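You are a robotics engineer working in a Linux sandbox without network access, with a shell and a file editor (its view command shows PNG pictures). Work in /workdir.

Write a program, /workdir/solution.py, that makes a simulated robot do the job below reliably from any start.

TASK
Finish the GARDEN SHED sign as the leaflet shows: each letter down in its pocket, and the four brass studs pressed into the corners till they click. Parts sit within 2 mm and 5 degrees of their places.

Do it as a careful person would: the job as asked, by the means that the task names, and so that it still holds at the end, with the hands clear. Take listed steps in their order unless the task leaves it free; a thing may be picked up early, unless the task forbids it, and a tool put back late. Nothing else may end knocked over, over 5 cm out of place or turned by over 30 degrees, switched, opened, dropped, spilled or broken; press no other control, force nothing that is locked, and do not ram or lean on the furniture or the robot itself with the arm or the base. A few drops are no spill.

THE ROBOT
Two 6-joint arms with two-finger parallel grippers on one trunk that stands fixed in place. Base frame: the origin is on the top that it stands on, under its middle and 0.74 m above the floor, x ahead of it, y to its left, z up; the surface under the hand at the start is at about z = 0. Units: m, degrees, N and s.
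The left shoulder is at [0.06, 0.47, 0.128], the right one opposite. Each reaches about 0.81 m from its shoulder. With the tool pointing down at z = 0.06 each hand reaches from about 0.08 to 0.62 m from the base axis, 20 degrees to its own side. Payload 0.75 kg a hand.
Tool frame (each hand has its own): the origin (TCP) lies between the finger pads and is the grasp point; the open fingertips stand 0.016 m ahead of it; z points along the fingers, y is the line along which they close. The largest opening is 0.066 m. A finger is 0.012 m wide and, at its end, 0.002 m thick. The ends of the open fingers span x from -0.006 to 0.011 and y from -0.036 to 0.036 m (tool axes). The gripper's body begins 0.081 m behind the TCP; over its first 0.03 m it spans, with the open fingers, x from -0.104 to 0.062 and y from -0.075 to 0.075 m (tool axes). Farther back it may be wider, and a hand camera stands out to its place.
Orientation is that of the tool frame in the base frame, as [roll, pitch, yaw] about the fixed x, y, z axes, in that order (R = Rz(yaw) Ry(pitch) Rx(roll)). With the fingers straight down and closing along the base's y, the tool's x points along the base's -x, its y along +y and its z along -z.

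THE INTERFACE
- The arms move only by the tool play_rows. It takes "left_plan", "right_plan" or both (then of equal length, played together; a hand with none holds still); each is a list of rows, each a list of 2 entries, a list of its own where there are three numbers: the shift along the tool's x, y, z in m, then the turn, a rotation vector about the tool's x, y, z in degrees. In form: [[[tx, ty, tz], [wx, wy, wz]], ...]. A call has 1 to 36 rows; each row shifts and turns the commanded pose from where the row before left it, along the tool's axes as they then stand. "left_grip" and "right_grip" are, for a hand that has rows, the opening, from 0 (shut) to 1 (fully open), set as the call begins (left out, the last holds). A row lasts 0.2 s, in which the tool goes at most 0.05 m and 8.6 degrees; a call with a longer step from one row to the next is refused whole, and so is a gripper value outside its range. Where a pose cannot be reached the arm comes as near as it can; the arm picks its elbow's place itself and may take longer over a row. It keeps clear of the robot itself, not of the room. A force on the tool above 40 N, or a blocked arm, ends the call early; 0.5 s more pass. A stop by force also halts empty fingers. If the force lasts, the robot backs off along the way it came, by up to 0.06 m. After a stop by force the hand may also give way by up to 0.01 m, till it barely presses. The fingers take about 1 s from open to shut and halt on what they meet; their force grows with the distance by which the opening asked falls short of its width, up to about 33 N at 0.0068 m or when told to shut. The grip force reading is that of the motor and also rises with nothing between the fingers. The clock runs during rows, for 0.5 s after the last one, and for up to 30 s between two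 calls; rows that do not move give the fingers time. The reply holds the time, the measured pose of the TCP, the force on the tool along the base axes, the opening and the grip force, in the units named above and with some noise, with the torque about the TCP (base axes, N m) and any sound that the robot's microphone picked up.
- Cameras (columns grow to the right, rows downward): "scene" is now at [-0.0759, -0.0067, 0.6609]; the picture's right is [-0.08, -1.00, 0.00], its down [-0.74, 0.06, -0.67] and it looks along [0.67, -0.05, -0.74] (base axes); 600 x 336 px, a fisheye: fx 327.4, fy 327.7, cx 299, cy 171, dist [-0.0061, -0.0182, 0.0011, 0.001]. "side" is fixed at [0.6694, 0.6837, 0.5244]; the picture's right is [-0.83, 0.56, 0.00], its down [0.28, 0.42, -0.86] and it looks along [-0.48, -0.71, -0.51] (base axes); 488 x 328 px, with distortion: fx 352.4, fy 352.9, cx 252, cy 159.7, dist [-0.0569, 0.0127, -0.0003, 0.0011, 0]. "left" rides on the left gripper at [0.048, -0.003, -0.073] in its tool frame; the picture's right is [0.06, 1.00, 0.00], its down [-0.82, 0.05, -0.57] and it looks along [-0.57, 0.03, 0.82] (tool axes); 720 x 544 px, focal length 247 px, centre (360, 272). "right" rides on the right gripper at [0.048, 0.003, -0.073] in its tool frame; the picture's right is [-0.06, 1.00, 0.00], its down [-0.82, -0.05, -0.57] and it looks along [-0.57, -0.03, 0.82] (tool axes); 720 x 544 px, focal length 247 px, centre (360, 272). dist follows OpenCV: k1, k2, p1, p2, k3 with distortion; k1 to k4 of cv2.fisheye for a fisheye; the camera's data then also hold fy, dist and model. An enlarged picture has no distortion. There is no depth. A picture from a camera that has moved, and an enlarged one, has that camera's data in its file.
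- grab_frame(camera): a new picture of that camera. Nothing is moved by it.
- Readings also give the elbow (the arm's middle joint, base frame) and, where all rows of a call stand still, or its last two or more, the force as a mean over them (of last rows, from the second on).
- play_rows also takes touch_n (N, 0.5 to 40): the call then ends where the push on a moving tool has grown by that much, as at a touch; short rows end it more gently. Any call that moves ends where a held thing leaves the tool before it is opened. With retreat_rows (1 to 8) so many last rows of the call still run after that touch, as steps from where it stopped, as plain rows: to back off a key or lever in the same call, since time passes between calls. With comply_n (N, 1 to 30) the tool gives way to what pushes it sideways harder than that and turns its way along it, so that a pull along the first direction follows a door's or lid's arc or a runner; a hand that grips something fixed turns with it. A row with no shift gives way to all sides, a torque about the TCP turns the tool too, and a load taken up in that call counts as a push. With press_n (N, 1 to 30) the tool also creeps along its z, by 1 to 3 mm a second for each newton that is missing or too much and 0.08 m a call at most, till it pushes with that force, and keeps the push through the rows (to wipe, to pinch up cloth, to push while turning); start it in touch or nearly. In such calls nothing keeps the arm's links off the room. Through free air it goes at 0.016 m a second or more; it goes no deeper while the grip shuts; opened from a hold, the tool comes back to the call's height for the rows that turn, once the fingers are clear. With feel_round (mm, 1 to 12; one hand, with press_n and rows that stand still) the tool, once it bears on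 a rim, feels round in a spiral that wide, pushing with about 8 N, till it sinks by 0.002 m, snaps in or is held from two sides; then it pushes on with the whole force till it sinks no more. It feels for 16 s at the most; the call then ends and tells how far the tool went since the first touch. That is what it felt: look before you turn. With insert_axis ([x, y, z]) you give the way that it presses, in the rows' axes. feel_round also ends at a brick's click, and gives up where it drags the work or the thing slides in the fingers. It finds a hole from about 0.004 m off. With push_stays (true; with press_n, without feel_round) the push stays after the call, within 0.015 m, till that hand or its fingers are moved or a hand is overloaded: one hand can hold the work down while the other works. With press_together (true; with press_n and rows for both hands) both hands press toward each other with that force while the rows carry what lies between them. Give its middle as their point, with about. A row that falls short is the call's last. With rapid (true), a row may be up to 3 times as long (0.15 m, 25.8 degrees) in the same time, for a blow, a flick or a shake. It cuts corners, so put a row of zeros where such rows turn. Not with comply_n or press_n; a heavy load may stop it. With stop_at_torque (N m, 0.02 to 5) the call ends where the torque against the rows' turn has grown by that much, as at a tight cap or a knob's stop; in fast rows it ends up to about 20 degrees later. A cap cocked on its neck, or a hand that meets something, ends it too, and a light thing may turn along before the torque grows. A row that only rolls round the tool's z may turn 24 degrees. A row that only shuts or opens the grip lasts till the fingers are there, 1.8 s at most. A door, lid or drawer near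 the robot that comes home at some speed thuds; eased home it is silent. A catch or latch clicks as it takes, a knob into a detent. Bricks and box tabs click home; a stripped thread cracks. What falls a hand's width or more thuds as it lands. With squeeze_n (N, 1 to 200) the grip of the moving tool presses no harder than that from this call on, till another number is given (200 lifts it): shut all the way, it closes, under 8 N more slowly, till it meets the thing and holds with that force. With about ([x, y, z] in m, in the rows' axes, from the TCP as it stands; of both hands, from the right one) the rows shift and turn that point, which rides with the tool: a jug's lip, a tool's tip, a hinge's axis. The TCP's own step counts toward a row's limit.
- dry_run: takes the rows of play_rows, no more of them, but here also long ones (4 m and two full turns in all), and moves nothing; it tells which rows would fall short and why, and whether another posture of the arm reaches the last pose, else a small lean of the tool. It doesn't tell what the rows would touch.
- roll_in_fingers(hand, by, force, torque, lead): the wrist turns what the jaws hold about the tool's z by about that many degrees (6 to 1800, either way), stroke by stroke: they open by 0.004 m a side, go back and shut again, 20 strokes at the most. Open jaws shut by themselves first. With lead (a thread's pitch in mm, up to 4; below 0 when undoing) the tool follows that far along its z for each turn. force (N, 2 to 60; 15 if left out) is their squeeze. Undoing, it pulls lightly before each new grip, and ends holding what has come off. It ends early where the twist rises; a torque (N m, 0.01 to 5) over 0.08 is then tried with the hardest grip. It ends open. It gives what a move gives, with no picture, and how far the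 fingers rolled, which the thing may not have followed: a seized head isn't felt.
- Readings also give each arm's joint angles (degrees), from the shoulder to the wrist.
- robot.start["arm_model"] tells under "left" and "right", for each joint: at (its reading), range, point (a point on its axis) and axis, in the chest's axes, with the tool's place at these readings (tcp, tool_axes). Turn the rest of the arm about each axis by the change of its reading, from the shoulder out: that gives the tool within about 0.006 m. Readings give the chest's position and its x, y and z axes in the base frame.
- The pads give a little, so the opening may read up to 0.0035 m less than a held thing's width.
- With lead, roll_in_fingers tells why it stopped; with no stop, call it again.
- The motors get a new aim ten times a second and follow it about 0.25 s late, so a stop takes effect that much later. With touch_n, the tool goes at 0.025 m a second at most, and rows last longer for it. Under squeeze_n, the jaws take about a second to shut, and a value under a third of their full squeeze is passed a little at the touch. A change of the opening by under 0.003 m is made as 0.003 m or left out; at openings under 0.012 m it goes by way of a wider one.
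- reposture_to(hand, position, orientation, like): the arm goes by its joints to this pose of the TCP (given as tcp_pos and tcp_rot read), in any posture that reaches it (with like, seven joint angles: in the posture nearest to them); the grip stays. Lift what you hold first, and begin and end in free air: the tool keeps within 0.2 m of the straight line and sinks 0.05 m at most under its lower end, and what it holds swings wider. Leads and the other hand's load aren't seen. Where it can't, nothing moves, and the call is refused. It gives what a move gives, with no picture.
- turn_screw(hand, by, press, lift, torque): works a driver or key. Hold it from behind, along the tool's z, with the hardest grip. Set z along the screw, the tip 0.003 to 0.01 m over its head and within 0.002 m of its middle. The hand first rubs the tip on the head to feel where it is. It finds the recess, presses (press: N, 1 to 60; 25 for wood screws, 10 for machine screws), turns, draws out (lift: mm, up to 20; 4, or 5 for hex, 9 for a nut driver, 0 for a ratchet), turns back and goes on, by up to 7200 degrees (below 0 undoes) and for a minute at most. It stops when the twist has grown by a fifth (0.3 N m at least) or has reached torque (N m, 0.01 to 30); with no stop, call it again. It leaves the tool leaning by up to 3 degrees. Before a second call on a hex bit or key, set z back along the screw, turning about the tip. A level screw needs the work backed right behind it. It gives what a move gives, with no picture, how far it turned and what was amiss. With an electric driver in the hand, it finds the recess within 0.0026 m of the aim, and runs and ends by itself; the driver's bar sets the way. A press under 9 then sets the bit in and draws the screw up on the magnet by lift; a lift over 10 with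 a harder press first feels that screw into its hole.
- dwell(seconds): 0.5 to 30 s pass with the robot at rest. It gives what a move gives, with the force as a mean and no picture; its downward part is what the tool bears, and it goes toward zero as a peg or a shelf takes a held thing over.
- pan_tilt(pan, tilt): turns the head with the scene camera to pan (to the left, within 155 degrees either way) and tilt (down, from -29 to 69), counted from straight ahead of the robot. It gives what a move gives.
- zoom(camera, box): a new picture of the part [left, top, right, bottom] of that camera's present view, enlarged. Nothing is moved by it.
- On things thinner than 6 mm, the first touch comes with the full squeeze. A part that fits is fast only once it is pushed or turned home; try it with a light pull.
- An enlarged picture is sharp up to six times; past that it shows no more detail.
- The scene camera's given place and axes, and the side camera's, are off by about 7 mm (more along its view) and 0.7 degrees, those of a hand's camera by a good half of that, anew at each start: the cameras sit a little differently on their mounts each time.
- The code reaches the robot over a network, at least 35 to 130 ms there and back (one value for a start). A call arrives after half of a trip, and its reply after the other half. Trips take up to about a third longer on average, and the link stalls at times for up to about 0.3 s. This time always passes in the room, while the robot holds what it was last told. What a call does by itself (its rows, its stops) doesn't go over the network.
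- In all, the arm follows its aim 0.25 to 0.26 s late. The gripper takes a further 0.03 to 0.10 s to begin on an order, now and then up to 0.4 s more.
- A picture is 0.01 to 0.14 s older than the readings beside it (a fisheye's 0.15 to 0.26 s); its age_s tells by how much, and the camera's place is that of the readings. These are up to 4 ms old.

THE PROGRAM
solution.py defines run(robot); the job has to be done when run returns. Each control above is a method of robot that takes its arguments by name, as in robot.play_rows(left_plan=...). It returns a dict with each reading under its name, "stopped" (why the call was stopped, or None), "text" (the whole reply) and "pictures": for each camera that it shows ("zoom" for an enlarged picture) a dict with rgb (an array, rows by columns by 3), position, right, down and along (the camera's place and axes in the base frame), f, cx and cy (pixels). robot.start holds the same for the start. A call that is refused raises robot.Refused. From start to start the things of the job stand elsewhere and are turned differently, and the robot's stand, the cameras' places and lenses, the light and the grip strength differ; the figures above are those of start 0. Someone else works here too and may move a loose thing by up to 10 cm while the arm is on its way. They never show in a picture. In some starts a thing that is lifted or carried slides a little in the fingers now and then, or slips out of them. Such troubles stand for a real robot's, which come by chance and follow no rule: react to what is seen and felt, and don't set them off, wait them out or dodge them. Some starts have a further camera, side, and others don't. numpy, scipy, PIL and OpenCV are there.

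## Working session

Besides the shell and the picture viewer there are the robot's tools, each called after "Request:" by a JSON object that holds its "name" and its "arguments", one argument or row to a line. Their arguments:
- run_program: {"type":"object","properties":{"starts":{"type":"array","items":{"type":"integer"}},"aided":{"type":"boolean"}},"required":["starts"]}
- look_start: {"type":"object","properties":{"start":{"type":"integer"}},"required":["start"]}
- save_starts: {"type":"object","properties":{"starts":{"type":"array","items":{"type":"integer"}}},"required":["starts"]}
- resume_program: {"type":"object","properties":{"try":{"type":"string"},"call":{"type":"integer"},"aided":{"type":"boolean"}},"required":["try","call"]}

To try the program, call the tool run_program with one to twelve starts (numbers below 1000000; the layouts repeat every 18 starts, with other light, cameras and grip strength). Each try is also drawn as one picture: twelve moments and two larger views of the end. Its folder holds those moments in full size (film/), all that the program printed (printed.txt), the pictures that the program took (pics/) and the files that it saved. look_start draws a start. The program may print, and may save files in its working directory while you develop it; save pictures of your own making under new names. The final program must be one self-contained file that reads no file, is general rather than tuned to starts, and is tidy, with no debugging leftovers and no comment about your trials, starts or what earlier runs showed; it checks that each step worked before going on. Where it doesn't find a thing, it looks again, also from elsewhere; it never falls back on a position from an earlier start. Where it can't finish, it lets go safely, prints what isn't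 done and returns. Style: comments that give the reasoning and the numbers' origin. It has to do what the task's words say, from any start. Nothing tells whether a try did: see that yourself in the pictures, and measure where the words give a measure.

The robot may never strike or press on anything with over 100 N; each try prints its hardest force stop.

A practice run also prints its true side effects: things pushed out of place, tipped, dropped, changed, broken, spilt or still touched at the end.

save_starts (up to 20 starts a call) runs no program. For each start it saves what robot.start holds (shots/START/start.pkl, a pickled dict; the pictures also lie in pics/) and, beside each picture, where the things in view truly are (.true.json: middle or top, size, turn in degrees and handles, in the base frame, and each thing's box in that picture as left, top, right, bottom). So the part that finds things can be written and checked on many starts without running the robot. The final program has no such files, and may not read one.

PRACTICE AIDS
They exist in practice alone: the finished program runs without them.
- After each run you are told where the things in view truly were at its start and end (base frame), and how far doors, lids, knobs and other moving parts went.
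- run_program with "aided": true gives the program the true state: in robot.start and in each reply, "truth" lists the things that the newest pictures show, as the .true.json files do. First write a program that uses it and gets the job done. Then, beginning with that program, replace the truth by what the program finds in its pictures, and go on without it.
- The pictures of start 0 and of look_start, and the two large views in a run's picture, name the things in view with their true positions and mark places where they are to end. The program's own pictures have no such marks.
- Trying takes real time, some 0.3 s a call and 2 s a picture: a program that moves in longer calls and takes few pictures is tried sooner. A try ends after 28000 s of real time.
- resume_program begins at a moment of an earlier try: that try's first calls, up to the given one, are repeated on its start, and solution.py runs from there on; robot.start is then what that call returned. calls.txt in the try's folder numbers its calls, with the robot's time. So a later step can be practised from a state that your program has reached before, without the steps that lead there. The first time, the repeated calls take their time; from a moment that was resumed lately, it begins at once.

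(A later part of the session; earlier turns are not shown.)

Request:
{"name": "run_program", "arguments": {
  "starts": [1005,1006,1001,1002,1003,1004,1007,1009,1010,1011,1013,1014],
  "aided": true
}}

```text
start 1005: the program ran to its end; ended at 1436 s after 980 calls; force stops 1, the hardest at 40 N; side effects: none; picture: runs/021_start1005/film.png
truly, at the start (base frame, m): shed plaque middle [0.309, 0.037, 0.014], turned -25.0 degrees; cut g letter middle [0.365, -0.2, 0.026], turned -82.0 degrees; cut a letter middle [0.319, 0.367, 0.026], turned -87.0 degrees; cut r letter middle [0.226, 0.332, 0.017], turned -104.0 degrees; cut d letter middle [0.432, -0.24, 0.026], turned -96.0 degrees; cut e letter middle [0.388, 0.364, 0.026], turned 146.0 degrees; cut n letter middle [0.276, 0.254, 0.026], turned -77.0 degrees; cut s letter middle [0.509, -0.148, 0.018], turned 88.0 degrees; cut h letter middle [0.418, -0.31, 0.026], turned -158.0 degrees; cut e letter middle [0.296, -0.314, 0.026], turned 67.0 degrees; cut d letter middle [0.446, 0.296, 0.026], turned -20.0 degrees; brass corner stud middle [0.441, 0.421, 0.008], turned -131.0 degrees; brass corner stud middle [0.542, 0.322, 0.009], turned 165.0 degrees; brass corner stud middle [0.48, -0.2, 0.02], turned -90.0 degrees; brass corner stud middle [0.479, -0.352, 0.009], turned 43.0 degrees; letter board middle [0.38, 0.33, 0.009], turned -90.0 degrees
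truly, at the end (base frame, m): shed plaque middle [0.309, 0.037, 0.014], turned -25.0 degrees; cut g letter middle [0.221, 0.104, 0.029], turned -25.0 degrees; cut a letter middle [0.26, 0.086, 0.029], turned -24.0 degrees; cut r letter middle [0.299, 0.068, 0.029], turned -24.0 degrees; cut d letter middle [0.348, -0.034, 0.029], turned -24.0 degrees; cut e letter middle [0.377, 0.032, 0.029], turned -24.0 degrees; cut n letter middle [0.416, 0.015, 0.029], turned -24.0 degrees; cut s letter middle [0.23, 0.02, 0.029], turned -25.0 degrees; cut h letter middle [0.269, 0.002, 0.029], turned 155.0 degrees; cut e letter middle [0.308, -0.015, 0.029], turned -25.0 degrees; cut d letter middle [0.338, 0.05, 0.029], turned -25.0 degrees; brass corner stud middle [0.143, 0.031, 0.036], turned 102.0 degrees; brass corner stud middle [0.196, 0.146, 0.03], turned 84.0 degrees; brass corner stud middle [0.413, -0.092, 0.03], turned 175.0 degrees; brass corner stud middle [0.465, 0.023, 0.03], turned 53.0 degrees; blue t-shirt middle [0.36, -0.607, 0.011], its own corners (two of the hem, then the upper outer ends) [[0.314, -0.45, 0.009], [0.406, -0.45, 0.01], [0.46, -0.552, 0.01], [0.259, -0.552, 0.01]], the middle of its top edge [0.36, -0.424, 0.002], 29% lying open
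Trying again: forced slip
Trying again: the stud is not where it was
Trying again: the left arm was stopped: stopped in row 3 (left hand): the force on the tool passed its limit at 40 N (the readings are from after the stop); the commanded pose is now the measured one
Trying again: the stud is not where it was
Trying again: the stud is not where it was
Trying again: the stud is not where it was
Trying again: the stud cannot be set down there as it is held now
Trying again: forced slip
Trying again: forced slip
Trying again: the stud is not where it was
Trying again: the stud is not where it was
Not done: stud (place 13) has not clicked

start 1006: the program ran to its end; ended at 1395 s after 850 calls; force stops 0; side effects: none; picture: runs/021_start1006/film.png
truly, at the start (base frame, m): shed plaque middle [0.315, -0.083, 0.014], turned 175.0 degrees; cut g letter middle [0.355, -0.236, 0.017], turned -168.0 degrees; cut a letter middle [0.333, 0.322, 0.018], turned 84.0 degrees; cut r letter middle [0.227, 0.25, 0.017], turned -43.0 degrees; cut d letter middle [0.434, -0.339, 0.026], turned -96.0 degrees; cut e letter middle [0.367, 0.245, 0.026], turned -5.0 degrees; cut n letter middle [0.367, 0.18, 0.026], turned 106.0 degrees; cut s letter middle [0.268, -0.279, 0.026], turned 56.0 degrees; cut h letter middle [0.47, -0.28, 0.026], turned 101.0 degrees; cut e letter middle [0.272, -0.351, 0.026], turned 128.0 degrees; cut d letter middle [0.444, 0.27, 0.026], turned 26.0 degrees; brass corner stud middle [0.542, 0.239, 0.009], turned 16.0 degrees; brass corner stud middle [0.478, 0.102, 0.009], turned -172.0 degrees; brass corner stud middle [0.345, -0.476, 0.008], turned -29.0 degrees; brass corner stud middle [0.543, -0.425, 0.009], turned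 -69.0 degrees; letter board middle [0.38, 0.23, 0.009], turned -90.0 degrees
truly, at the end (base frame, m): shed plaque middle [0.315, -0.083, 0.014], turned 175.0 degrees; cut g letter middle [0.42, -0.116, 0.029], turned 175.0 degrees; cut a letter middle [0.377, -0.113, 0.029], turned 175.0 degrees; cut r letter middle [0.334, -0.108, 0.029], turned 175.0 degrees; cut d letter middle [0.291, -0.105, 0.029], turned 176.0 degrees; cut e letter middle [0.297, -0.033, 0.029], turned 175.0 degrees; cut n letter middle [0.206, -0.098, 0.029], turned 175.0 degrees; cut s letter middle [0.383, -0.041, 0.029], turned 175.0 degrees; cut h letter middle [0.34, -0.037, 0.029], turned -5.0 degrees; cut e letter middle [0.249, -0.101, 0.029], turned 175.0 degrees; cut d letter middle [0.254, -0.03, 0.029], turned 175.0 degrees; brass corner stud middle [0.458, -0.147, 0.03], turned -22.0 degrees; brass corner stud middle [0.163, -0.123, 0.03], turned -9.0 degrees; brass corner stud middle [0.173, 0.003, 0.03], turned -98.0 degrees; brass corner stud middle [0.468, -0.022, 0.03], turned -126.0 degrees; blue t-shirt middle [0.36, -0.707, 0.011], its own corners (two of the hem, then the upper outer ends) [[0.314, -0.55, 0.009], [0.406, -0.55, 0.01], [0.46, -0.652, 0.01], [0.259, -0.652, 0.01]], the middle of its top edge [0.36, -0.524, 0.002], 29% lying open
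Trying again: forced slip
Trying again: forced slip
Trying again: the D is not where it was
Trying again: forced slip
Trying again: forced slip
Trying again: forced slip
The sign is finished.

start 1001: the program ran to its end; ended at 1232 s after 822 calls; force stops 0; side effects: none; picture: runs/021_start1001/film.png
truly, at the start (base frame, m): shed plaque middle [0.39, -0.055, 0.014], turned -90.0 degrees; cut g letter middle [0.521, -0.365, 0.02], turned -92.0 degrees; cut a letter middle [0.277, 0.319, 0.022], turned -129.0 degrees; cut r letter middle [0.368, 0.207, 0.026], turned -167.0 degrees; cut d letter middle [0.431, -0.263, 0.026], turned 91.0 degrees; cut e letter middle [0.431, 0.163, 0.026], turned -10.0 degrees; cut n letter middle [0.267, 0.213, 0.026], turned -176.0 degrees; cut s letter middle [0.295, -0.314, 0.026], turned -43.0 degrees; cut h letter middle [0.39, -0.345, 0.026], turned 19.0 degrees; cut e letter middle [0.29, -0.38, 0.026], turned -94.0 degrees; cut d letter middle [0.438, 0.288, 0.026], turned -43.0 degrees; brass corner stud middle [0.38, 0.126, 0.009], turned -170.0 degrees; brass corner stud middle [0.541, 0.173, 0.009], turned -115.0 degrees; brass corner stud middle [0.48, -0.3, 0.02], turned -90.0 degrees; brass corner stud middle [0.421, -0.452, 0.009], turned 36.0 degrees; letter board middle [0.38, 0.23, 0.009], turned -90.0 degrees
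truly, at the end (base frame, m): shed plaque middle [0.323, -0.074, 0.014], turned -89.0 degrees; cut g letter middle [0.346, 0.034, 0.029], turned -89.0 degrees; cut a letter middle [0.346, -0.009, 0.029], turned -90.0 degrees; cut r letter middle [0.347, -0.052, 0.029], turned -90.0 degrees; cut d letter middle [0.347, -0.095, 0.029], turned -89.0 degrees; cut e letter middle [0.276, -0.096, 0.029], turned -89.0 degrees; cut n letter middle [0.349, -0.182, 0.029], turned 91.0 degrees; cut s letter middle [0.275, -0.01, 0.029], turned -89.0 degrees; cut h letter middle [0.275, -0.053, 0.029], turned 91.0 degrees; cut e letter middle [0.348, -0.138, 0.029], turned -89.0 degrees; cut d letter middle [0.276, -0.139, 0.029], turned -90.0 degrees; brass corner stud middle [0.248, 0.073, 0.03], turned 166.0 degrees; brass corner stud middle [0.374, 0.074, 0.03], turned 18.0 degrees; brass corner stud middle [0.377, -0.222, 0.03], turned -71.0 degrees; brass corner stud middle [0.251, -0.223, 0.03], turned 5.0 degrees; blue t-shirt middle [0.36, -0.707, 0.011], its own corners (two of the hem, then the upper outer ends) [[0.315, -0.55, 0.009], [0.407, -0.549, 0.01], [0.46, -0.652, 0.01], [0.259, -0.652, 0.01]], the middle of its top edge [0.36, -0.524, 0.002], 29% lying open
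Trying again: the plaque is not where it was
Trying again: forced slip
Trying again: forced slip
Trying again: the G is not where it was
Trying again: forced slip
Trying again: forced slip
Trying again: forced slip
Trying again: the D cannot go in as it is held now
The sign is finished.

start 1002: the program ran to its end; ended at 1266 s after 825 calls; force stops 0; side effects: none; picture: runs/021_start1002/film.png
truly, at the start (base frame, m): shed plaque middle [0.336, -0.091, 0.014], turned 173.0 degrees; cut g letter middle [0.355, -0.236, 0.017], turned 145.0 degrees; cut a letter middle [0.393, 0.307, 0.026], turned -141.0 degrees; cut r letter middle [0.283, 0.299, 0.026], turned 162.0 degrees; cut d letter middle [0.432, -0.34, 0.026], turned -96.0 degrees; cut e letter middle [0.425, 0.185, 0.026], turned 124.0 degrees; cut n letter middle [0.276, 0.197, 0.026], turned -35.0 degrees; cut s letter middle [0.262, -0.28, 0.026], turned 52.0 degrees; cut h letter middle [0.299, -0.406, 0.026], turned -131.0 degrees; cut e letter middle [0.372, -0.31, 0.026], turned 1.0 degrees; cut d letter middle [0.471, 0.259, 0.026], turned 6.0 degrees; brass corner stud middle [0.487, 0.358, 0.009], turned -1.0 degrees; brass corner stud middle [0.285, 0.14, 0.009], turned 39.0 degrees; brass corner stud middle [0.48, -0.3, 0.02], turned -90.0 degrees; brass corner stud middle [0.542, -0.406, 0.009], turned -29.0 degrees; letter board middle [0.38, 0.23, 0.009], turned -90.0 degrees
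truly, at the end (base frame, m): shed plaque middle [0.336, -0.091, 0.014], turned 173.0 degrees; cut g letter middle [0.44, -0.128, 0.029], turned 173.0 degrees; cut a letter middle [0.397, -0.123, 0.029], turned 173.0 degrees; cut r letter middle [0.354, -0.117, 0.029], turned 173.0 degrees; cut d letter middle [0.312, -0.112, 0.029], turned 173.0 degrees; cut e letter middle [0.32, -0.041, 0.029], turned 173.0 degrees; cut n letter middle [0.226, -0.103, 0.029], turned 173.0 degrees; cut s letter middle [0.406, -0.051, 0.029], turned 173.0 degrees; cut h letter middle [0.363, -0.046, 0.029], turned 174.0 degrees; cut e letter middle [0.269, -0.107, 0.029], turned 173.0 degrees; cut d letter middle [0.278, -0.035, 0.029], turned 173.0 degrees; brass corner stud middle [0.477, -0.16, 0.03], turned 20.0 degrees; brass corner stud middle [0.198, 0.0, 0.03], turned -166.0 degrees; brass corner stud middle [0.183, -0.125, 0.03], turned -38.0 degrees; brass corner stud middle [0.492, -0.035, 0.03], turned -18.0 degrees; blue t-shirt middle [0.36, -0.707, 0.011], its own corners (two of the hem, then the upper outer ends) [[0.315, -0.55, 0.009], [0.407, -0.549, 0.01], [0.46, -0.652, 0.01], [0.259, -0.652, 0.01]], the middle of its top edge [0.36, -0.524, 0.002], 29% lying open
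Trying again: forced slip
Trying again: forced slip
Trying again: forced slip
Trying again: forced slip
Trying again: forced slip
The sign is finished.

start 1003: the program ran to its end; ended at 1187 s after 798 calls; force stops 0; side effects: none; picture: runs/021_start1003/film.png
truly, at the start (base frame, m): shed plaque middle [0.39, -0.055, 0.014], turned -90.0 degrees; cut g letter middle [0.28, -0.398, 0.026], turned 129.0 degrees; cut a letter middle [0.357, 0.33, 0.017], turned 66.0 degrees; cut r letter middle [0.474, 0.324, 0.018], turned 78.0 degrees; cut d letter middle [0.432, -0.304, 0.026], turned -124.0 degrees; cut e letter middle [0.37, 0.19, 0.026], turned -76.0 degrees; cut n letter middle [0.301, 0.183, 0.026], turned 30.0 degrees; cut s letter middle [0.521, -0.417, 0.018], turned -44.0 degrees; cut h letter middle [0.264, -0.306, 0.026], turned 7.0 degrees; cut e letter middle [0.368, -0.418, 0.026], turned -115.0 degrees; cut d letter middle [0.447, 0.173, 0.026], turned 11.0 degrees; brass corner stud middle [0.48, 0.27, 0.02], turned -90.0 degrees; brass corner stud middle [0.497, 0.101, 0.009], turned 0.0 degrees; brass corner stud middle [0.4, -0.251, 0.009], turned -145.0 degrees; brass corner stud middle [0.519, -0.28, 0.009], turned 48.0 degrees; letter board middle [0.38, 0.23, 0.009], turned -90.0 degrees
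truly, at the end (base frame, m): shed plaque middle [0.39, -0.055, 0.014], turned -90.0 degrees; cut g letter middle [0.414, 0.053, 0.029], turned -90.0 degrees; cut a letter middle [0.414, 0.01, 0.029], turned -90.0 degrees; cut r letter middle [0.414, -0.033, 0.029], turned -90.0 degrees; cut d letter middle [0.414, -0.076, 0.029], turned -90.0 degrees; cut e letter middle [0.342, -0.076, 0.029], turned -90.0 degrees; cut n letter middle [0.414, -0.162, 0.029], turned -90.0 degrees; cut s letter middle [0.342, 0.01, 0.029], turned -90.0 degrees; cut h letter middle [0.342, -0.033, 0.029], turned 90.0 degrees; cut e letter middle [0.414, -0.119, 0.029], turned -90.0 degrees; cut d letter middle [0.342, -0.119, 0.029], turned -90.0 degrees; brass corner stud middle [0.316, 0.093, 0.03], turned 131.0 degrees; brass corner stud middle [0.442, 0.093, 0.03], turned -116.0 degrees; brass corner stud middle [0.442, -0.203, 0.03], turned -67.0 degrees; brass corner stud middle [0.316, -0.203, 0.03], turned 147.0 degrees; blue t-shirt middle [0.36, -0.707, 0.011], its own corners (two of the hem, then the upper outer ends) [[0.315, -0.55, 0.009], [0.407, -0.549, 0.01], [0.46, -0.652, 0.01], [0.259, -0.652, 0.01]], the middle of its top edge [0.36, -0.524, 0.002], 29% lying open
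Trying again: forced slip
Trying again: forced slip
Trying again: forced slip
Trying again: forced slip
Trying again: forced slip
The sign is finished.

start 1004: the program ran to its end; ended at 2065 s after 1163 calls; force stops 0; side effects: none; picture: runs/021_start1004/film.png
truly, at the start (base frame, m): shed plaque middle [0.357, -0.094, 0.014], turned 171.0 degrees; cut g letter middle [0.341, -0.274, 0.026], turned -59.0 degrees; cut a letter middle [0.407, 0.227, 0.026], turned 103.0 degrees; cut r letter middle [0.295, 0.312, 0.026], turned 65.0 degrees; cut d letter middle [0.443, -0.304, 0.026], turned -16.0 degrees; cut e letter middle [0.369, 0.157, 0.026], turned -89.0 degrees; cut n letter middle [0.269, 0.169, 0.026], turned -43.0 degrees; cut s letter middle [0.273, -0.251, 0.022], turned 39.0 degrees; cut h letter middle [0.382, -0.415, 0.026], turned -130.0 degrees; cut e letter middle [0.29, -0.38, 0.026], turned -94.0 degrees; cut d letter middle [0.458, 0.288, 0.026], turned -109.0 degrees; brass corner stud middle [0.549, 0.232, 0.009], turned 17.0 degrees; brass corner stud middle [0.485, 0.193, 0.02], turned -90.0 degrees; brass corner stud middle [0.518, -0.251, 0.009], turned -76.0 degrees; brass corner stud middle [0.405, -0.25, 0.009], turned -121.0 degrees; letter board middle [0.385, 0.234, 0.009], turned -90.0 degrees
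truly, at the end (base frame, m): shed plaque middle [0.357, -0.094, 0.014], turned 171.0 degrees; cut g letter middle [0.459, -0.134, 0.029], turned 171.0 degrees; cut a letter middle [0.416, -0.128, 0.029], turned -9.0 degrees; cut r letter middle [0.374, -0.121, 0.029], turned 171.0 degrees; cut d letter middle [0.332, -0.114, 0.029], turned 171.0 degrees; cut e letter middle [0.343, -0.043, 0.029], turned 171.0 degrees; cut n letter middle [0.247, -0.1, 0.029], turned 171.0 degrees; cut s letter middle [0.428, -0.057, 0.029], turned -9.0 degrees; cut h letter middle [0.386, -0.05, 0.029], turned 171.0 degrees; cut e letter middle [0.289, -0.107, 0.029], turned 171.0 degrees; cut d letter middle [0.301, -0.036, 0.029], turned 171.0 degrees; brass corner stud middle [0.515, -0.044, 0.03], turned -131.0 degrees; brass corner stud middle [0.301, -0.033, 0.042], turned 49.0 degrees; brass corner stud middle [0.202, -0.121, 0.03], turned 86.0 degrees; brass corner stud middle [0.222, 0.003, 0.03], turned 83.0 degrees; blue t-shirt middle [0.36, -0.707, 0.011], its own corners (two of the hem, then the upper outer ends) [[0.314, -0.55, 0.009], [0.406, -0.55, 0.01], [0.46, -0.652, 0.01], [0.259, -0.652, 0.01]], the middle of its top edge [0.36, -0.524, 0.002], 29% lying open
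Trying again: forced slip
Trying again: forced slip
Trying again: forced slip
Trying again: the fingers did not close on the stud as they should
Trying again: the stud is not where it was
Trying again: the stud is not where it was
Trying again: the stud is not where it was
Trying again: the stud is not where it was
Trying again: the stud is not where it was
Trying again: the fingers did not close on the stud as they should
Trying again: the stud is not where it was
Trying again: the stud is not where it was
Trying again: the stud is not where it was
Trying again: the stud is not where it was
Trying again: the stud is not where it was
Trying again: the stud is not where it was
Trying again: the stud is not where it was
Trying again: the stud is not where it was
Trying again: the stud is not where it was
Trying again: the fingers did not close on the stud as they should
Trying again: the stud is not where it was
Trying again: the fingers did not close on the stud as they should
Trying again: the stud is not where it was
Trying again: the stud is not where it was
Trying again: the stud is not where it was
Trying again: the stud is not where it was
Trying again: the stud is not where it was
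Trying again: the stud is not where it was
Trying again: the stud is not where it was
Trying again: the stud is not where it was
Trying again: the stud is not where it was
Trying again: the stud is not where it was
Trying again: the right arm was stopped: stopped in row 7 (right hand): the held thing left the tool; the commanded pose is now the measured one
Trying again: forced slip
Not done: stud (place 11) is not in

start 1007: the program ran to its end; ended at 1001 s after 675 calls; force stops 0; side effects: none; picture: runs/021_start1007/film.png
truly, at the start (base frame, m): shed plaque middle [0.325, -0.09, 0.014], turned -178.0 degrees; cut g letter middle [0.379, -0.345, 0.026], turned -72.0 degrees; cut a letter middle [0.31, 0.264, 0.026], turned -46.0 degrees; cut r letter middle [0.223, 0.309, 0.017], turned -98.0 degrees; cut d letter middle [0.52, -0.262, 0.019], turned 101.0 degrees; cut e letter middle [0.384, 0.167, 0.026], turned 58.0 degrees; cut n letter middle [0.266, 0.197, 0.026], turned 108.0 degrees; cut s letter middle [0.237, -0.298, 0.018], turned -67.0 degrees; cut h letter middle [0.434, -0.411, 0.026], turned -12.0 degrees; cut e letter middle [0.285, -0.393, 0.026], turned -6.0 degrees; cut d letter middle [0.432, 0.255, 0.026], turned 33.0 degrees; brass corner stud middle [0.513, 0.141, 0.009], turned 29.0 degrees; brass corner stud middle [0.57, 0.285, 0.008], turned 146.0 degrees; brass corner stud middle [0.451, -0.226, 0.009], turned -116.0 degrees; brass corner stud middle [0.48, -0.38, 0.02], turned -90.0 degrees; letter board middle [0.38, 0.23, 0.009], turned -90.0 degrees
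truly, at the end (base frame, m): shed plaque middle [0.325, -0.09, 0.014], turned -178.0 degrees; cut g letter middle [0.433, -0.111, 0.029], turned -178.0 degrees; cut a letter middle [0.391, -0.112, 0.029], turned -178.0 degrees; cut r letter middle [0.347, -0.113, 0.029], turned -179.0 degrees; cut d letter middle [0.304, -0.115, 0.029], turned -178.0 degrees; cut e letter middle [0.302, -0.043, 0.029], turned -178.0 degrees; cut n letter middle [0.218, -0.117, 0.029], turned -178.0 degrees; cut s letter middle [0.388, -0.04, 0.029], turned 1.0 degrees; cut h letter middle [0.345, -0.041, 0.029], turned -179.0 degrees; cut e letter middle [0.262, -0.115, 0.029], turned -178.0 degrees; cut d letter middle [0.259, -0.043, 0.029], turned -178.0 degrees; brass corner stud middle [0.175, -0.02, 0.03], turned 1.0 degrees; brass corner stud middle [0.179, -0.146, 0.03], turned -158.0 degrees; brass corner stud middle [0.471, -0.012, 0.03], turned -102.0 degrees; brass corner stud middle [0.475, -0.138, 0.03], turned 171.0 degrees; blue t-shirt middle [0.36, -0.707, 0.011], its own corners (two of the hem, then the upper outer ends) [[0.314, -0.55, 0.009], [0.406, -0.55, 0.01], [0.46, -0.652, 0.01], [0.259, -0.652, 0.01]], the middle of its top edge [0.36, -0.524, 0.002], 29% lying open
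Trying again: forced slip
Trying again: forced slip
Trying again: forced slip
Trying again: forced slip
The sign is finished.

start 1009: the program ran to its end; ended at 1020 s after 717 calls; force stops 0; side effects: none; picture: runs/021_start1009/film.png
truly, at the start (base frame, m): shed plaque middle [0.345, -0.057, 0.014], turned 18.0 degrees; cut g letter middle [0.386, -0.277, 0.026], turned 17.0 degrees; cut a letter middle [0.367, 0.297, 0.026], turned 10.0 degrees; cut r letter middle [0.268, 0.306, 0.026], turned -18.0 degrees; cut d letter middle [0.432, -0.34, 0.026], turned -96.0 degrees; cut e letter middle [0.418, 0.155, 0.026], turned 109.0 degrees; cut n letter middle [0.327, 0.2, 0.026], turned 115.0 degrees; cut s letter middle [0.26, -0.275, 0.026], turned 148.0 degrees; cut h letter middle [0.372, -0.405, 0.026], turned 25.0 degrees; cut e letter middle [0.3, -0.401, 0.026], turned 21.0 degrees; cut d letter middle [0.477, 0.203, 0.026], turned -2.0 degrees; brass corner stud middle [0.48, 0.27, 0.02], turned -90.0 degrees; brass corner stud middle [0.546, 0.296, 0.009], turned 56.0 degrees; brass corner stud middle [0.48, -0.3, 0.02], turned -90.0 degrees; letter board middle [0.38, 0.23, 0.009], turned -90.0 degrees; spelling board middle [0.38, -0.34, 0.009], turned -90.0 degrees
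truly, at the end (base frame, m): shed plaque middle [0.344, -0.057, 0.014], turned 18.0 degrees; cut g letter middle [0.235, -0.068, 0.029], turned 18.0 degrees; cut a letter middle [0.276, -0.055, 0.029], turned 19.0 degrees; cut r letter middle [0.316, -0.041, 0.029], turned 18.0 degrees; cut d letter middle [0.357, -0.027, 0.029], turned 18.0 degrees; cut e letter middle [0.38, -0.096, 0.029], turned 18.0 degrees; cut n letter middle [0.439, -0.001, 0.029], turned -162.0 degrees; cut s letter middle [0.298, -0.123, 0.029], turned -162.0 degrees; cut h letter middle [0.339, -0.11, 0.029], turned 18.0 degrees; cut e letter middle [0.398, -0.015, 0.029], turned 18.0 degrees; cut d letter middle [0.421, -0.083, 0.029], turned 18.0 degrees; brass corner stud middle [0.469, 0.039, 0.03], turned -130.0 degrees; brass corner stud middle [0.508, -0.081, 0.03], turned -117.0 degrees; brass corner stud middle [0.227, -0.174, 0.03], turned -130.0 degrees; brass corner stud middle [0.188, -0.054, 0.03], turned 136.0 degrees; blue t-shirt middle [0.36, -0.707, 0.011], its own corners (two of the hem, then the upper outer ends) [[0.314, -0.55, 0.009], [0.406, -0.55, 0.01], [0.46, -0.652, 0.01], [0.259, -0.652, 0.01]], the middle of its top edge [0.36, -0.524, 0.002], 29% lying open
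Trying again: forced slip
Trying again: forced slip
Trying again: forced slip
Trying again: forced slip
Trying again: forced slip
The sign is finished.

start 1010: the program ran to its end; ended at 1307 s after 862 calls; force stops 0; side effects: none; picture: runs/021_start1010/film.png
truly, at the start (base frame, m): shed plaque middle [0.36, -0.101, 0.014], turned 5.0 degrees; cut g letter middle [0.497, -0.433, 0.017], turned 90.0 degrees; cut a letter middle [0.339, 0.294, 0.026], turned 176.0 degrees; cut r letter middle [0.269, 0.318, 0.022], turned -41.0 degrees; cut d letter middle [0.429, -0.291, 0.026], turned -148.0 degrees; cut e letter middle [0.261, 0.235, 0.026], turned -61.0 degrees; cut n letter middle [0.244, 0.143, 0.021], turned -43.0 degrees; cut s letter middle [0.285, -0.403, 0.026], turned -124.0 degrees; cut h letter middle [0.297, -0.238, 0.017], turned -67.0 degrees; cut e letter middle [0.466, -0.364, 0.026], turned 65.0 degrees; cut d letter middle [0.432, 0.23, 0.026], turned -104.0 degrees; brass corner stud middle [0.489, 0.359, 0.009], turned -172.0 degrees; brass corner stud middle [0.48, 0.19, 0.02], turned -90.0 degrees; brass corner stud middle [0.48, -0.3, 0.02], turned -90.0 degrees; brass corner stud middle [0.542, -0.263, 0.009], turned -69.0 degrees; letter board middle [0.38, 0.23, 0.009], turned -90.0 degrees
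truly, at the end (base frame, m): shed plaque middle [0.361, -0.1, 0.014], turned 5.0 degrees; cut g letter middle [0.252, -0.085, 0.029], turned 5.0 degrees; cut a letter middle [0.294, -0.082, 0.029], turned 5.0 degrees; cut r letter middle [0.337, -0.078, 0.029], turned 5.0 degrees; cut d letter middle [0.38, -0.074, 0.029], turned 5.0 degrees; cut e letter middle [0.386, -0.146, 0.029], turned 5.0 degrees; cut n letter middle [0.465, -0.068, 0.029], turned -175.0 degrees; cut s letter middle [0.301, -0.154, 0.029], turned -175.0 degrees; cut h letter middle [0.343, -0.15, 0.029], turned -176.0 degrees; cut e letter middle [0.423, -0.071, 0.029], turned 5.0 degrees; cut d letter middle [0.429, -0.143, 0.029], turned 5.0 degrees; brass corner stud middle [0.514, -0.162, 0.03], turned -47.0 degrees; brass corner stud middle [0.209, -0.061, 0.03], turned -43.0 degrees; brass corner stud middle [0.504, -0.036, 0.03], turned 160.0 degrees; brass corner stud middle [0.219, -0.187, 0.03], turned 45.0 degrees; blue t-shirt middle [0.36, -0.707, 0.011], its own corners (two of the hem, then the upper outer ends) [[0.315, -0.55, 0.009], [0.407, -0.549, 0.01], [0.46, -0.652, 0.01], [0.259, -0.652, 0.01]], the middle of its top edge [0.36, -0.524, 0.002], 29% lying open
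Trying again: the R is not where it was
Trying again: forced slip
Trying again: forced slip
Trying again: forced slip
Trying again: forced slip
Trying again: forced slip
The sign is finished.

start 1011: the program ran to its end; ended at 1292 s after 877 calls; force stops 0; side effects: none; picture: runs/021_start1011/film.png
truly, at the start (base frame, m): shed plaque middle [0.422, 0.004, 0.014], turned -84.0 degrees; cut g letter middle [0.343, -0.213, 0.026], turned 104.0 degrees; cut a letter middle [0.366, 0.356, 0.026], turned -135.0 degrees; cut r letter middle [0.288, 0.373, 0.02], turned -177.0 degrees; cut d letter middle [0.346, -0.315, 0.026], turned -172.0 degrees; cut e letter middle [0.299, 0.304, 0.026], turned -173.0 degrees; cut n letter middle [0.301, 0.236, 0.026], turned 91.0 degrees; cut s letter middle [0.255, -0.228, 0.026], turned -53.0 degrees; cut h letter middle [0.413, -0.234, 0.026], turned -101.0 degrees; cut e letter middle [0.283, -0.334, 0.026], turned -92.0 degrees; cut d letter middle [0.462, 0.27, 0.026], turned 133.0 degrees; brass corner stud middle [0.48, 0.32, 0.02], turned -90.0 degrees; brass corner stud middle [0.558, 0.288, 0.009], turned 89.0 degrees; brass corner stud middle [0.467, -0.173, 0.009], turned 67.0 degrees; brass corner stud middle [0.355, -0.403, 0.009], turned -95.0 degrees; letter board middle [0.38, 0.28, 0.009], turned -90.0 degrees
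truly, at the end (base frame, m): shed plaque middle [0.422, 0.004, 0.014], turned -84.0 degrees; cut g letter middle [0.436, 0.114, 0.029], turned -84.0 degrees; cut a letter middle [0.44, 0.071, 0.029], turned -84.0 degrees; cut r letter middle [0.444, 0.028, 0.029], turned -85.0 degrees; cut d letter middle [0.448, -0.015, 0.029], turned -84.0 degrees; cut e letter middle [0.377, -0.022, 0.029], turned -84.0 degrees; cut n letter middle [0.457, -0.1, 0.029], turned -84.0 degrees; cut s letter middle [0.368, 0.064, 0.029], turned 95.0 degrees; cut h letter middle [0.372, 0.021, 0.029], turned 95.0 degrees; cut e letter middle [0.452, -0.058, 0.029], turned -84.0 degrees; cut d letter middle [0.381, -0.064, 0.029], turned -85.0 degrees; brass corner stud middle [0.334, 0.144, 0.03], turned -66.0 degrees; brass corner stud middle [0.363, -0.15, 0.03], turned 26.0 degrees; brass corner stud middle [0.488, -0.138, 0.03], turned 37.0 degrees; brass corner stud middle [0.46, 0.157, 0.03], turned -154.0 degrees; blue t-shirt middle [0.36, -0.657, 0.011], its own corners (two of the hem, then the upper outer ends) [[0.315, -0.5, 0.009], [0.407, -0.499, 0.01], [0.46, -0.602, 0.01], [0.259, -0.602, 0.01]], the middle of its top edge [0.36, -0.474, 0.002], 29% lying open
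Trying again: forced slip
Trying again: forced slip
Trying again: forced slip
Trying again: forced slip
Trying again: forced slip
The sign is finished.

start 1013: the program ran to its end; ended at 1013 s after 703 calls; force stops 0; side effects: none; picture: runs/021_start1013/film.png
truly, at the start (base frame, m): shed plaque middle [0.336, -0.068, 0.014], turned 17.0 degrees; cut g letter middle [0.363, -0.264, 0.026], turned -25.0 degrees; cut a letter middle [0.384, 0.296, 0.026], turned -30.0 degrees; cut r letter middle [0.276, 0.303, 0.026], turned 16.0 degrees; cut d letter middle [0.433, -0.284, 0.026], turned -132.0 degrees; cut e letter middle [0.368, 0.19, 0.026], turned -77.0 degrees; cut n letter middle [0.262, 0.213, 0.026], turned 148.0 degrees; cut s letter middle [0.298, -0.281, 0.026], turned 95.0 degrees; cut h letter middle [0.37, -0.38, 0.026], turned -79.0 degrees; cut e letter middle [0.273, -0.351, 0.026], turned -62.0 degrees; cut d letter middle [0.43, 0.182, 0.026], turned 6.0 degrees; brass corner stud middle [0.48, 0.268, 0.02], turned -91.0 degrees; brass corner stud middle [0.358, 0.09, 0.008], turned -132.0 degrees; brass corner stud middle [0.438, -0.478, 0.008], turned 5.0 degrees; brass corner stud middle [0.48, -0.38, 0.02], turned -90.0 degrees; letter board middle [0.379, 0.23, 0.009], turned -91.0 degrees
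truly, at the end (base frame, m): shed plaque middle [0.336, -0.068, 0.014], turned 17.0 degrees; cut g letter middle [0.226, -0.075, 0.029], turned 16.0 degrees; cut a letter middle [0.267, -0.063, 0.029], turned 18.0 degrees; cut r letter middle [0.309, -0.051, 0.029], turned 17.0 degrees; cut d letter middle [0.35, -0.038, 0.029], turned 17.0 degrees; cut e letter middle [0.371, -0.107, 0.029], turned 16.0 degrees; cut n letter middle [0.432, -0.014, 0.029], turned 17.0 degrees; cut s letter middle [0.288, -0.132, 0.029], turned 17.0 degrees; cut h letter middle [0.329, -0.119, 0.029], turned -163.0 degrees; cut e letter middle [0.391, -0.026, 0.029], turned 16.0 degrees; cut d letter middle [0.412, -0.095, 0.029], turned 17.0 degrees; brass corner stud middle [0.499, -0.096, 0.03], turned 82.0 degrees; brass corner stud middle [0.463, 0.024, 0.03], turned 106.0 degrees; brass corner stud middle [0.18, -0.06, 0.03], turned 86.0 degrees; brass corner stud middle [0.215, -0.181, 0.03], turned -63.0 degrees; blue t-shirt middle [0.36, -0.707, 0.011], its own corners (two of the hem, then the upper outer ends) [[0.315, -0.55, 0.009], [0.407, -0.549, 0.01], [0.46, -0.652, 0.01], [0.259, -0.652, 0.01]], the middle of its top edge [0.36, -0.524, 0.002], 29% lying open
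Trying again: forced slip
Trying again: the R is not where it was
Trying again: forced slip
Trying again: forced slip
The sign is finished.

start 1014: the program ran to its end; ended at 1171 s after 801 calls; force stops 0; side effects: none; picture: runs/021_start1014/film.png
truly, at the start (base frame, m): shed plaque middle [0.41, -0.06, 0.014], turned -90.0 degrees; cut g letter middle [0.367, -0.272, 0.026], turned -150.0 degrees; cut a letter middle [0.428, 0.263, 0.026], turned 21.0 degrees; cut r letter middle [0.237, 0.3, 0.018], turned 161.0 degrees; cut d letter middle [0.444, -0.418, 0.026], turned -171.0 degrees; cut e letter middle [0.372, 0.157, 0.026], turned -129.0 degrees; cut n letter middle [0.367, 0.266, 0.026], turned 91.0 degrees; cut s letter middle [0.272, -0.26, 0.026], turned -17.0 degrees; cut h letter middle [0.381, -0.379, 0.026], turned -81.0 degrees; cut e letter middle [0.295, -0.425, 0.022], turned 17.0 degrees; cut d letter middle [0.507, 0.231, 0.026], turned -91.0 degrees; brass corner stud middle [0.456, 0.342, 0.009], turned -101.0 degrees; brass corner stud middle [0.472, 0.118, 0.009], turned 46.0 degrees; brass corner stud middle [0.493, -0.303, 0.02], turned -92.0 degrees; brass corner stud middle [0.433, -0.251, 0.008], turned -78.0 degrees; letter board middle [0.38, 0.23, 0.009], turned -90.0 degrees
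truly, at the end (base frame, m): shed plaque middle [0.41, -0.06, 0.014], turned -90.0 degrees; cut g letter middle [0.434, 0.047, 0.029], turned -89.0 degrees; cut a letter middle [0.433, 0.005, 0.029], turned -90.0 degrees; cut r letter middle [0.434, -0.038, 0.029], turned -90.0 degrees; cut d letter middle [0.435, -0.081, 0.029], turned -89.0 degrees; cut e letter middle [0.362, -0.082, 0.029], turned -89.0 degrees; cut n letter middle [0.435, -0.167, 0.029], turned -89.0 degrees; cut s letter middle [0.362, 0.004, 0.029], turned 90.0 degrees; cut h letter middle [0.362, -0.039, 0.029], turned 90.0 degrees; cut e letter middle [0.435, -0.124, 0.029], turned -90.0 degrees; cut d letter middle [0.363, -0.125, 0.029], turned -89.0 degrees; brass corner stud middle [0.335, 0.088, 0.03], turned -64.0 degrees; brass corner stud middle [0.461, 0.088, 0.03], turned -121.0 degrees; brass corner stud middle [0.337, -0.208, 0.03], turned -64.0 degrees; brass corner stud middle [0.463, -0.208, 0.03], turned -80.0 degrees; blue t-shirt middle [0.36, -0.707, 0.011], its own corners (two of the hem, then the upper outer ends) [[0.314, -0.55, 0.009], [0.406, -0.55, 0.01], [0.46, -0.652, 0.01], [0.259, -0.652, 0.01]], the middle of its top edge [0.36, -0.524, 0.002], 29% lying open
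Trying again: the D is not where it was
Trying again: forced slip
Trying again: forced slip
Trying again: forced slip
Trying again: no stud can be reached
Trying again: forced slip
The sign is finished.
```

```bash
cd /workdir && python tools/sum.py 021 | grep -v "^      " | cut -c1-330; grep -E "DROP|STUDY|SURVEY|PRINT|TAKE|PUT|INSERT|PRESS|IN proud|pressed|refit stud|!|held changed" runs/021_start1005/trace.txt | awk '$1>430' | cut -c1-200 | head -110
```

```text
021_start1001 1232s real 1651 F20 phantoms 0 lA33># lA>. rG34># rG rG>.. lR># lR23># rR># rR51>.. lNv rN>. rD>. rE>. rH>. rS>. lE>..... lD>v rD>. ro>.P lo90v lo48>.P ro180v ro90v ro48>.P lo180v lo90v lo48>.P LOW v41:G0.25 v158:D0.68 v161:D0.64
021_start1002 1265s real 1700 F17 phantoms 0 lAv rA>. rG90v rG># rG>. lRv rR>. lN>. rD>. rE>... rH># rH>. rS># rS19>..... lE>. lD>. lo>.P ro>.P lo90v# lo90v ro48># ro48v ro180v ro90v ro48>.P ro180v ro90v ro48>.P  
021_start1003 1186s real 1625 F18 phantoms 1 lA90v lA>.. rG>. lR43>.. lNv rN>. rD>. rE># rE>.. rH>. rS46># rS91v# lS90>..... lE># rE27>.. lD># rD>.. ro>.P ro>.P lo>.P lo90v lo48>.P LOW v116:S0.66
021_start1004 2064s real 2539 F17 phantoms 0 lAv# rA>. rG>. lRv rR>. lN>......... rD>. rE>. rH>. rS36># rS>. lE>. lD>... ro>.P ro>.P lov ro># ro48 ro48 ro48 ro48 ro48 ro48 ro48 ro48 ro48 ro90 ro48 ro48 ro48 lo48 lo90 ro48 ro48 lo48 ro48 ro48 ro48 ro48 ro48 lo48 ro90 ro48 ro48 ro91 ro90 ro lo179v# lo180v lo90v ro48>.P LOW v140:D0
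021_start1005 1436s real 2054 F22 phantoms 1 lA>. rG>. lR89v lR>. lN>. lD>. lE>.. rH>. rS45>. rE>. rD>. lo48># lo90 lo48>.(proud 4.7)p!p!p!p!p!p! ro180v>.P lo180v lo90v# lo90v lo48># ro180v ro90v lo48>.PPp!p!p!p!p!p!p!p! LOW v135:stud0.55 v147:stud0.67 v149:stud0.69 v151:stud0.63 v153:stud0.64 v157:stud0.60 v159:stud0.48 v161:st
021_start1006 1395s real 1860 F17 phantoms 1 lA47v rA>. rG89v rG># rG># rG40>. lR89v rR>.. lN>. rD rD>. rE>. rH># rH>. rS># rS># rS22>. lE>. lD>..... ro48>.P lo90v ro48>.P lo180v lo90v ro48>.(proud 1.3)P ro180v lo89v ro48>.P LOW v94:D0.12
021_start1007 1001s real 1348 F16 phantoms 0 lA># rA>. rG>. lR90v rR>... lN>. rD30># rD16># rD>. rE>. rH>.. rS27>. lE>.. lD># rD24>. lo>.P lo48>.P ro>.P ro180v ro90v ro48>.P  
021_start1009 1020s real 1421 F20 phantoms 0 lA># lA># lA>. rG>... lR>. lN>... rD># rD>. rE># rE>...... rH>. rS>. lE>. lDv rD># rD>. ro>.P lo>.P ro>.P lo180v lo90v ro48>.P LOW v174:stud0.64
021_start1010 1306s real 1717 F20 phantoms 1 lA>. rG40>. lR33 lR>. rN39>. rD>. rE>. rH89v rH>. rS>.. lEv rE># rE>... lDv rD># rD># rD>. ro># lo>.P lo90v ro48>#>.P ro180v lo90v ro48>.P ro180v ro180v ro90v ro48>.P LOW v45:R0.18
021_start1011 1292s real 1704 F15 phantoms 0 lA>...(proud 1.1) rGv lG>. lR32># lR27># lR27># lR179v lR179v lR90># lR>.. lNv rN># rN>... rD>. rE>... rH>. rS>....... lE>. lD>. lo>.P lo89v ro48>.P ro180v lo90v lo48>.P ro180v lo90v ro48>.P LOW v64:R0.65 v65:R0.66
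021_start1013 1013s real 1455 F14 phantoms 0 lA>. rG># rG98v rG>.. lR lR>. lN>... rD>. rE>. rH>. rS>. lE># rE90v rE>. lDv rD># rD24>. ro48>.P lo48>.P ro>.P lov ro>.P LOW v51:R0.26
021_start1014 1171s real 1559 F15 phantoms 2 lA>. rG>. lR45>.. lNv rN>. rD rD>... rE31>. rH>.... rS># lS30>. lE># rE>. lD>.. ro48>.P ro>.P lo180v ro90v lo48>.P lo180v# ro48># lo90v lo48>.P LOW v74:D0.16
 432    620 v138 STUDY stud [238.0 54.0 12.0 t0 az0 h0] -> stud[225.0 49.8 47.1 t48 az98 h98](truly brass  [-3.04  3.23 -9.08] t144 y-5.0)
 432    620 v138 TAKE left stud [225.0 49.8 47.1 t48 az98 h98] q [-66.  11. 113. -12.  32.  25.] room [10.5]
 434    631 v139     refit stud 0.92 n73 [-0.17  0.92 -8.83  0.56  0.11 -0.95]
 441    639 v140     refit stud 0.94 n41 [ 0.36 -1.82 -2.05  1.44  0.49  0.11]
 441    639 v140     held changed [-0.92  0.13  2.61  0.22  1.49 -0.22]
 441    639 v140 INSERT left stud 12 lean 21 q [-69.  23.  96. -24.  62. -82.]
 443    644 v141     refit stud 0.96 n53 [-0.04  0.02  0.11  0.43 -0.45 -0.22]
 452    653 v143     refit stud 0.95 n39 [-0.13 -0.05  0.39 -0.42  0.79  0.19]
 457    658 v145     refit stud 0.98 n57 [-0.16 -0.11  4.62 -0.16  0.04 -0.01]
 458    658 v146   IN proud 4.7 snapped False
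 458    658 v146 PRESS left 12 lean 0 q [-79.  24.  91.   1.  65. -79.]
 460    661 v147     refit stud 0.67 n55 [-0.98 -0.52  2.87 -0.17  0.25 -0.01]
 469    673 v147   pressed False
 475    678 v148 SURVEY [312.0 35.0 27.0 t0 az0 h-25] filled 11 new:  gone: [] real 968
 475    678 v148 PRESS left 12 lean 0 q [-79.  24.  91.   1.  65. -49.]
 477    684 v149     refit stud 0.69 n55 [ 0.56 -1.41  1.9   0.28 -0.37  0.04]
 485    694 v149    ! stopped in row 3 (left hand): the force on the tool passed its limit at 40 N (the readings are from after the stop); the commanded pose is now the measured one stops so far: 1, t
 485    694 v149 PRINT Trying again: the left arm was stopped: stopped in row 3 (left hand): the force on the tool passed its limit at 40 N (the readings are from after the stop); the commanded pose i
 486    695 v149    ! None stops so far: 1, the hardest at 40 N
 487    697 v149    ! None stops so far: 1, the hardest at 40 N
 488    701 v149    ! None stops so far: 1, the hardest at 40 N
 493    702 v150 SURVEY [312.0 35.0 27.0 t0 az0 h-25] filled 11 new:  gone: [] real 1007
 493    702 v150 PRESS left 12 lean 0 q [-79.  24.  90.   1.  65. -19.]
 494    707 v150    ! None stops so far: 1, the hardest at 40 N
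 495    707 v151     refit stud 0.63 n58 [-0.08 -1.18  1.52  0.12 -0.15  0.01]
 496    708 v151    ! None stops so far: 1, the hardest at 40 N
 497    710 v151    ! None stops so far: 1, the hardest at 40 N
 498    711 v151    ! None stops so far: 1, the hardest at 40 N
 499    713 v151    ! None stops so far: 1, the hardest at 40 N
 500    714 v151    ! None stops so far: 1, the hardest at 40 N
 501    715 v151    ! None stops so far: 1, the hardest at 40 N
 502    717 v151    ! None stops so far: 1, the hardest at 40 N
 502    717 v151   pressed False
 503    721 v151    ! None stops so far: 1, the hardest at 40 N
 508    722 v152 SURVEY [312.0 35.0 27.0 t0 az0 h-25] filled 11 new:  gone: [] real 1039
 508    722 v152 PRESS left 12 lean 0 q [-80.  24.  90.   1.  65.  11.]
 509    727 v152    ! None stops so far: 1, the hardest at 40 N
 510    727 v153     refit stud 0.64 n52 [-0.52 -1.47  2.12  0.05  0.34  0.04]
 511    729 v153    ! None stops so far: 1, the hardest at 40 N
 512    730 v153    ! None stops so far: 1, the hardest at 40 N
 513    732 v153    ! None stops so far: 1, the hardest at 40 N
 514    733 v153    ! None stops so far: 1, the hardest at 40 N
 515    734 v153    ! None stops so far: 1, the hardest at 40 N
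 516    735 v153    ! None stops so far: 1, the hardest at 40 N
 517    736 v153    ! None stops so far: 1, the hardest at 40 N
 518    738 v153    ! None stops so far: 1, the hardest at 40 N
 518    738 v153   pressed False
 519    742 v153    ! None stops so far: 1, the hardest at 40 N
 524    743 v154 SURVEY [312.0 35.0 27.0 t0 az0 h-25] filled 11 new:  gone: [] real 1073
 524    743 v154 PRESS right 12 lean 0 q [80. 35. 71.  1. 75. 50.]
 525    749 v154    ! None stops so far: 1, the hardest at 40 N
 526    749 v155     refit stud 0.70 n70 [-0.9  -0.06  4.18  0.25  0.45 -0.08]
 527    750 v155    ! None stops so far: 1, the hardest at 40 N
 528    752 v155    ! None stops so far: 1, the hardest at 40 N
 529    753 v155    ! None stops so far: 1, the hardest at 40 N
 530    754 v155    ! None stops so far: 1, the hardest at 40 N
 531    755 v155    ! None stops so far: 1, the hardest at 40 N
 532    756 v155    ! None stops so far: 1, the hardest at 40 N
 533    758 v155    ! None stops so far: 1, the hardest at 40 N
 534    759 v155    ! None stops so far: 1, the hardest at 40 N
 535    761 v155    ! None stops so far: 1, the hardest at 40 N
 535    761 v155   pressed False
 536    765 v155    ! None stops so far: 1, the hardest at 40 N
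 541    766 v156 SURVEY [312.0 35.0 27.0 t0 az0 h-25] filled 11 new:  gone: [] real 1109
 541    766 v156 PRESS right 12 lean 0 q [80. 36. 70.  1. 75. 21.]
 542    772 v156    ! None stops so far: 1, the hardest at 40 N
 543    772 v157     refit stud 0.60 n53 [ 0.94  1.64  1.67  0.02 -0.14  0.01]
 543    772 v157 PRINT Trying again: the stud is not where it was
 544    776 v157    ! None stops so far: 1, the hardest at 40 N
 549    777 v158 SURVEY [312.0 35.0 27.0 t0 az0 h-25] filled 11 new:  gone: [] real 1121
 549    777 v158 PRESS right 12 lean 0 q [80. 36. 70.  1. 76. -9.]
 550    783 v158    ! None stops so far: 1, the hardest at 40 N
 551    783 v159     refit stud 0.48 n57 [ 0.33  2.87  2.06  0.01 -0.45 -0.01]
 551    783 v159 PRINT Trying again: the stud is not where it was
 552    787 v159    ! None stops so far: 1, the hardest at 40 N
 557    788 v160 SURVEY [312.0 35.0 27.0 t0 az0 h-25] filled 11 new:  gone: [] real 1134
 557    788 v160 PRESS right 12 lean 0 q [ 80.  36.  70.   1.  76. -39.]
 558    794 v160    ! None stops so far: 1, the hardest at 40 N
 559    794 v161     refit stud 0.56 n51 [-1.11  2.58  2.88  0.06 -0.2  -0.1 ]
 559    794 v161 PRINT Trying again: the stud is not where it was
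 560    800 v161    ! None stops so far: 1, the hardest at 40 N
 565    800 v162 SURVEY [312.0 35.0 27.0 t0 az0 h-25] filled 11 new:  gone: [] real 1148
 565    800 v162 PRESS left 12 lean 12 q [-76.  29.  82.  -8.  77.  47.]
 566    806 v162    ! None stops so far: 1, the hardest at 40 N
 567    806 v163     refit stud 0.71 n44 [-1.91 -2.65  3.32 -0.01 -0.05  0.02]
 568    808 v163    ! None stops so far: 1, the hardest at 40 N
 569    809 v163    ! None stops so far: 1, the hardest at 40 N
 570    811 v163    ! None stops so far: 1, the hardest at 40 N
 571    812 v163    ! None stops so far: 1, the hardest at 40 N
 572    813 v163    ! None stops so far: 1, the hardest at 40 N
 573    814 v163    ! None stops so far: 1, the hardest at 40 N
 574    815 v163    ! None stops so far: 1, the hardest at 40 N
 575    816 v163    ! None stops so far: 1, the hardest at 40 N
 576    818 v163    ! None stops so far: 1, the hardest at 40 N
 577    820 v163    ! None stops so far: 1, the hardest at 40 N
 577    820 v163   pressed False
 578    825 v163    ! None stops so far: 1, the hardest at 40 N
 583    826 v164 SURVEY [312.0 35.0 27.0 t0 az0 h-25] filled 11 new:  gone: [] real 1187
 583    826 v164 PRESS left 12 lean 0 q [-79.  23.  91.   1.  65. -79.]
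 584    831 v164    ! None stops so far: 1, the hardest at 40 N
 585    831 v165     refit stud 0.64 n62 [ 0.26 -0.65  2.19 -0.07 -0.08  0.08]
 586    832 v165    ! None stops so far: 1, the hardest at 40 N
 587    834 v165    ! None stops so far: 1, the hardest at 40 N
 588    835 v165    ! None stops so far: 1, the hardest at 40 N
 589    836 v165    ! None stops so far: 1, the hardest at 40 N
 590    838 v165    ! None stops so far: 1, the hardest at 40 N
 591    839 v165    ! None stops so far: 1, the hardest at 40 N
 592    840 v165    ! None stops so far: 1, the hardest at 40 N
 593    841 v165    ! None stops so far: 1, the hardest at 40 N
 594    843 v165    ! None stops so far: 1, the hardest at 40 N
```

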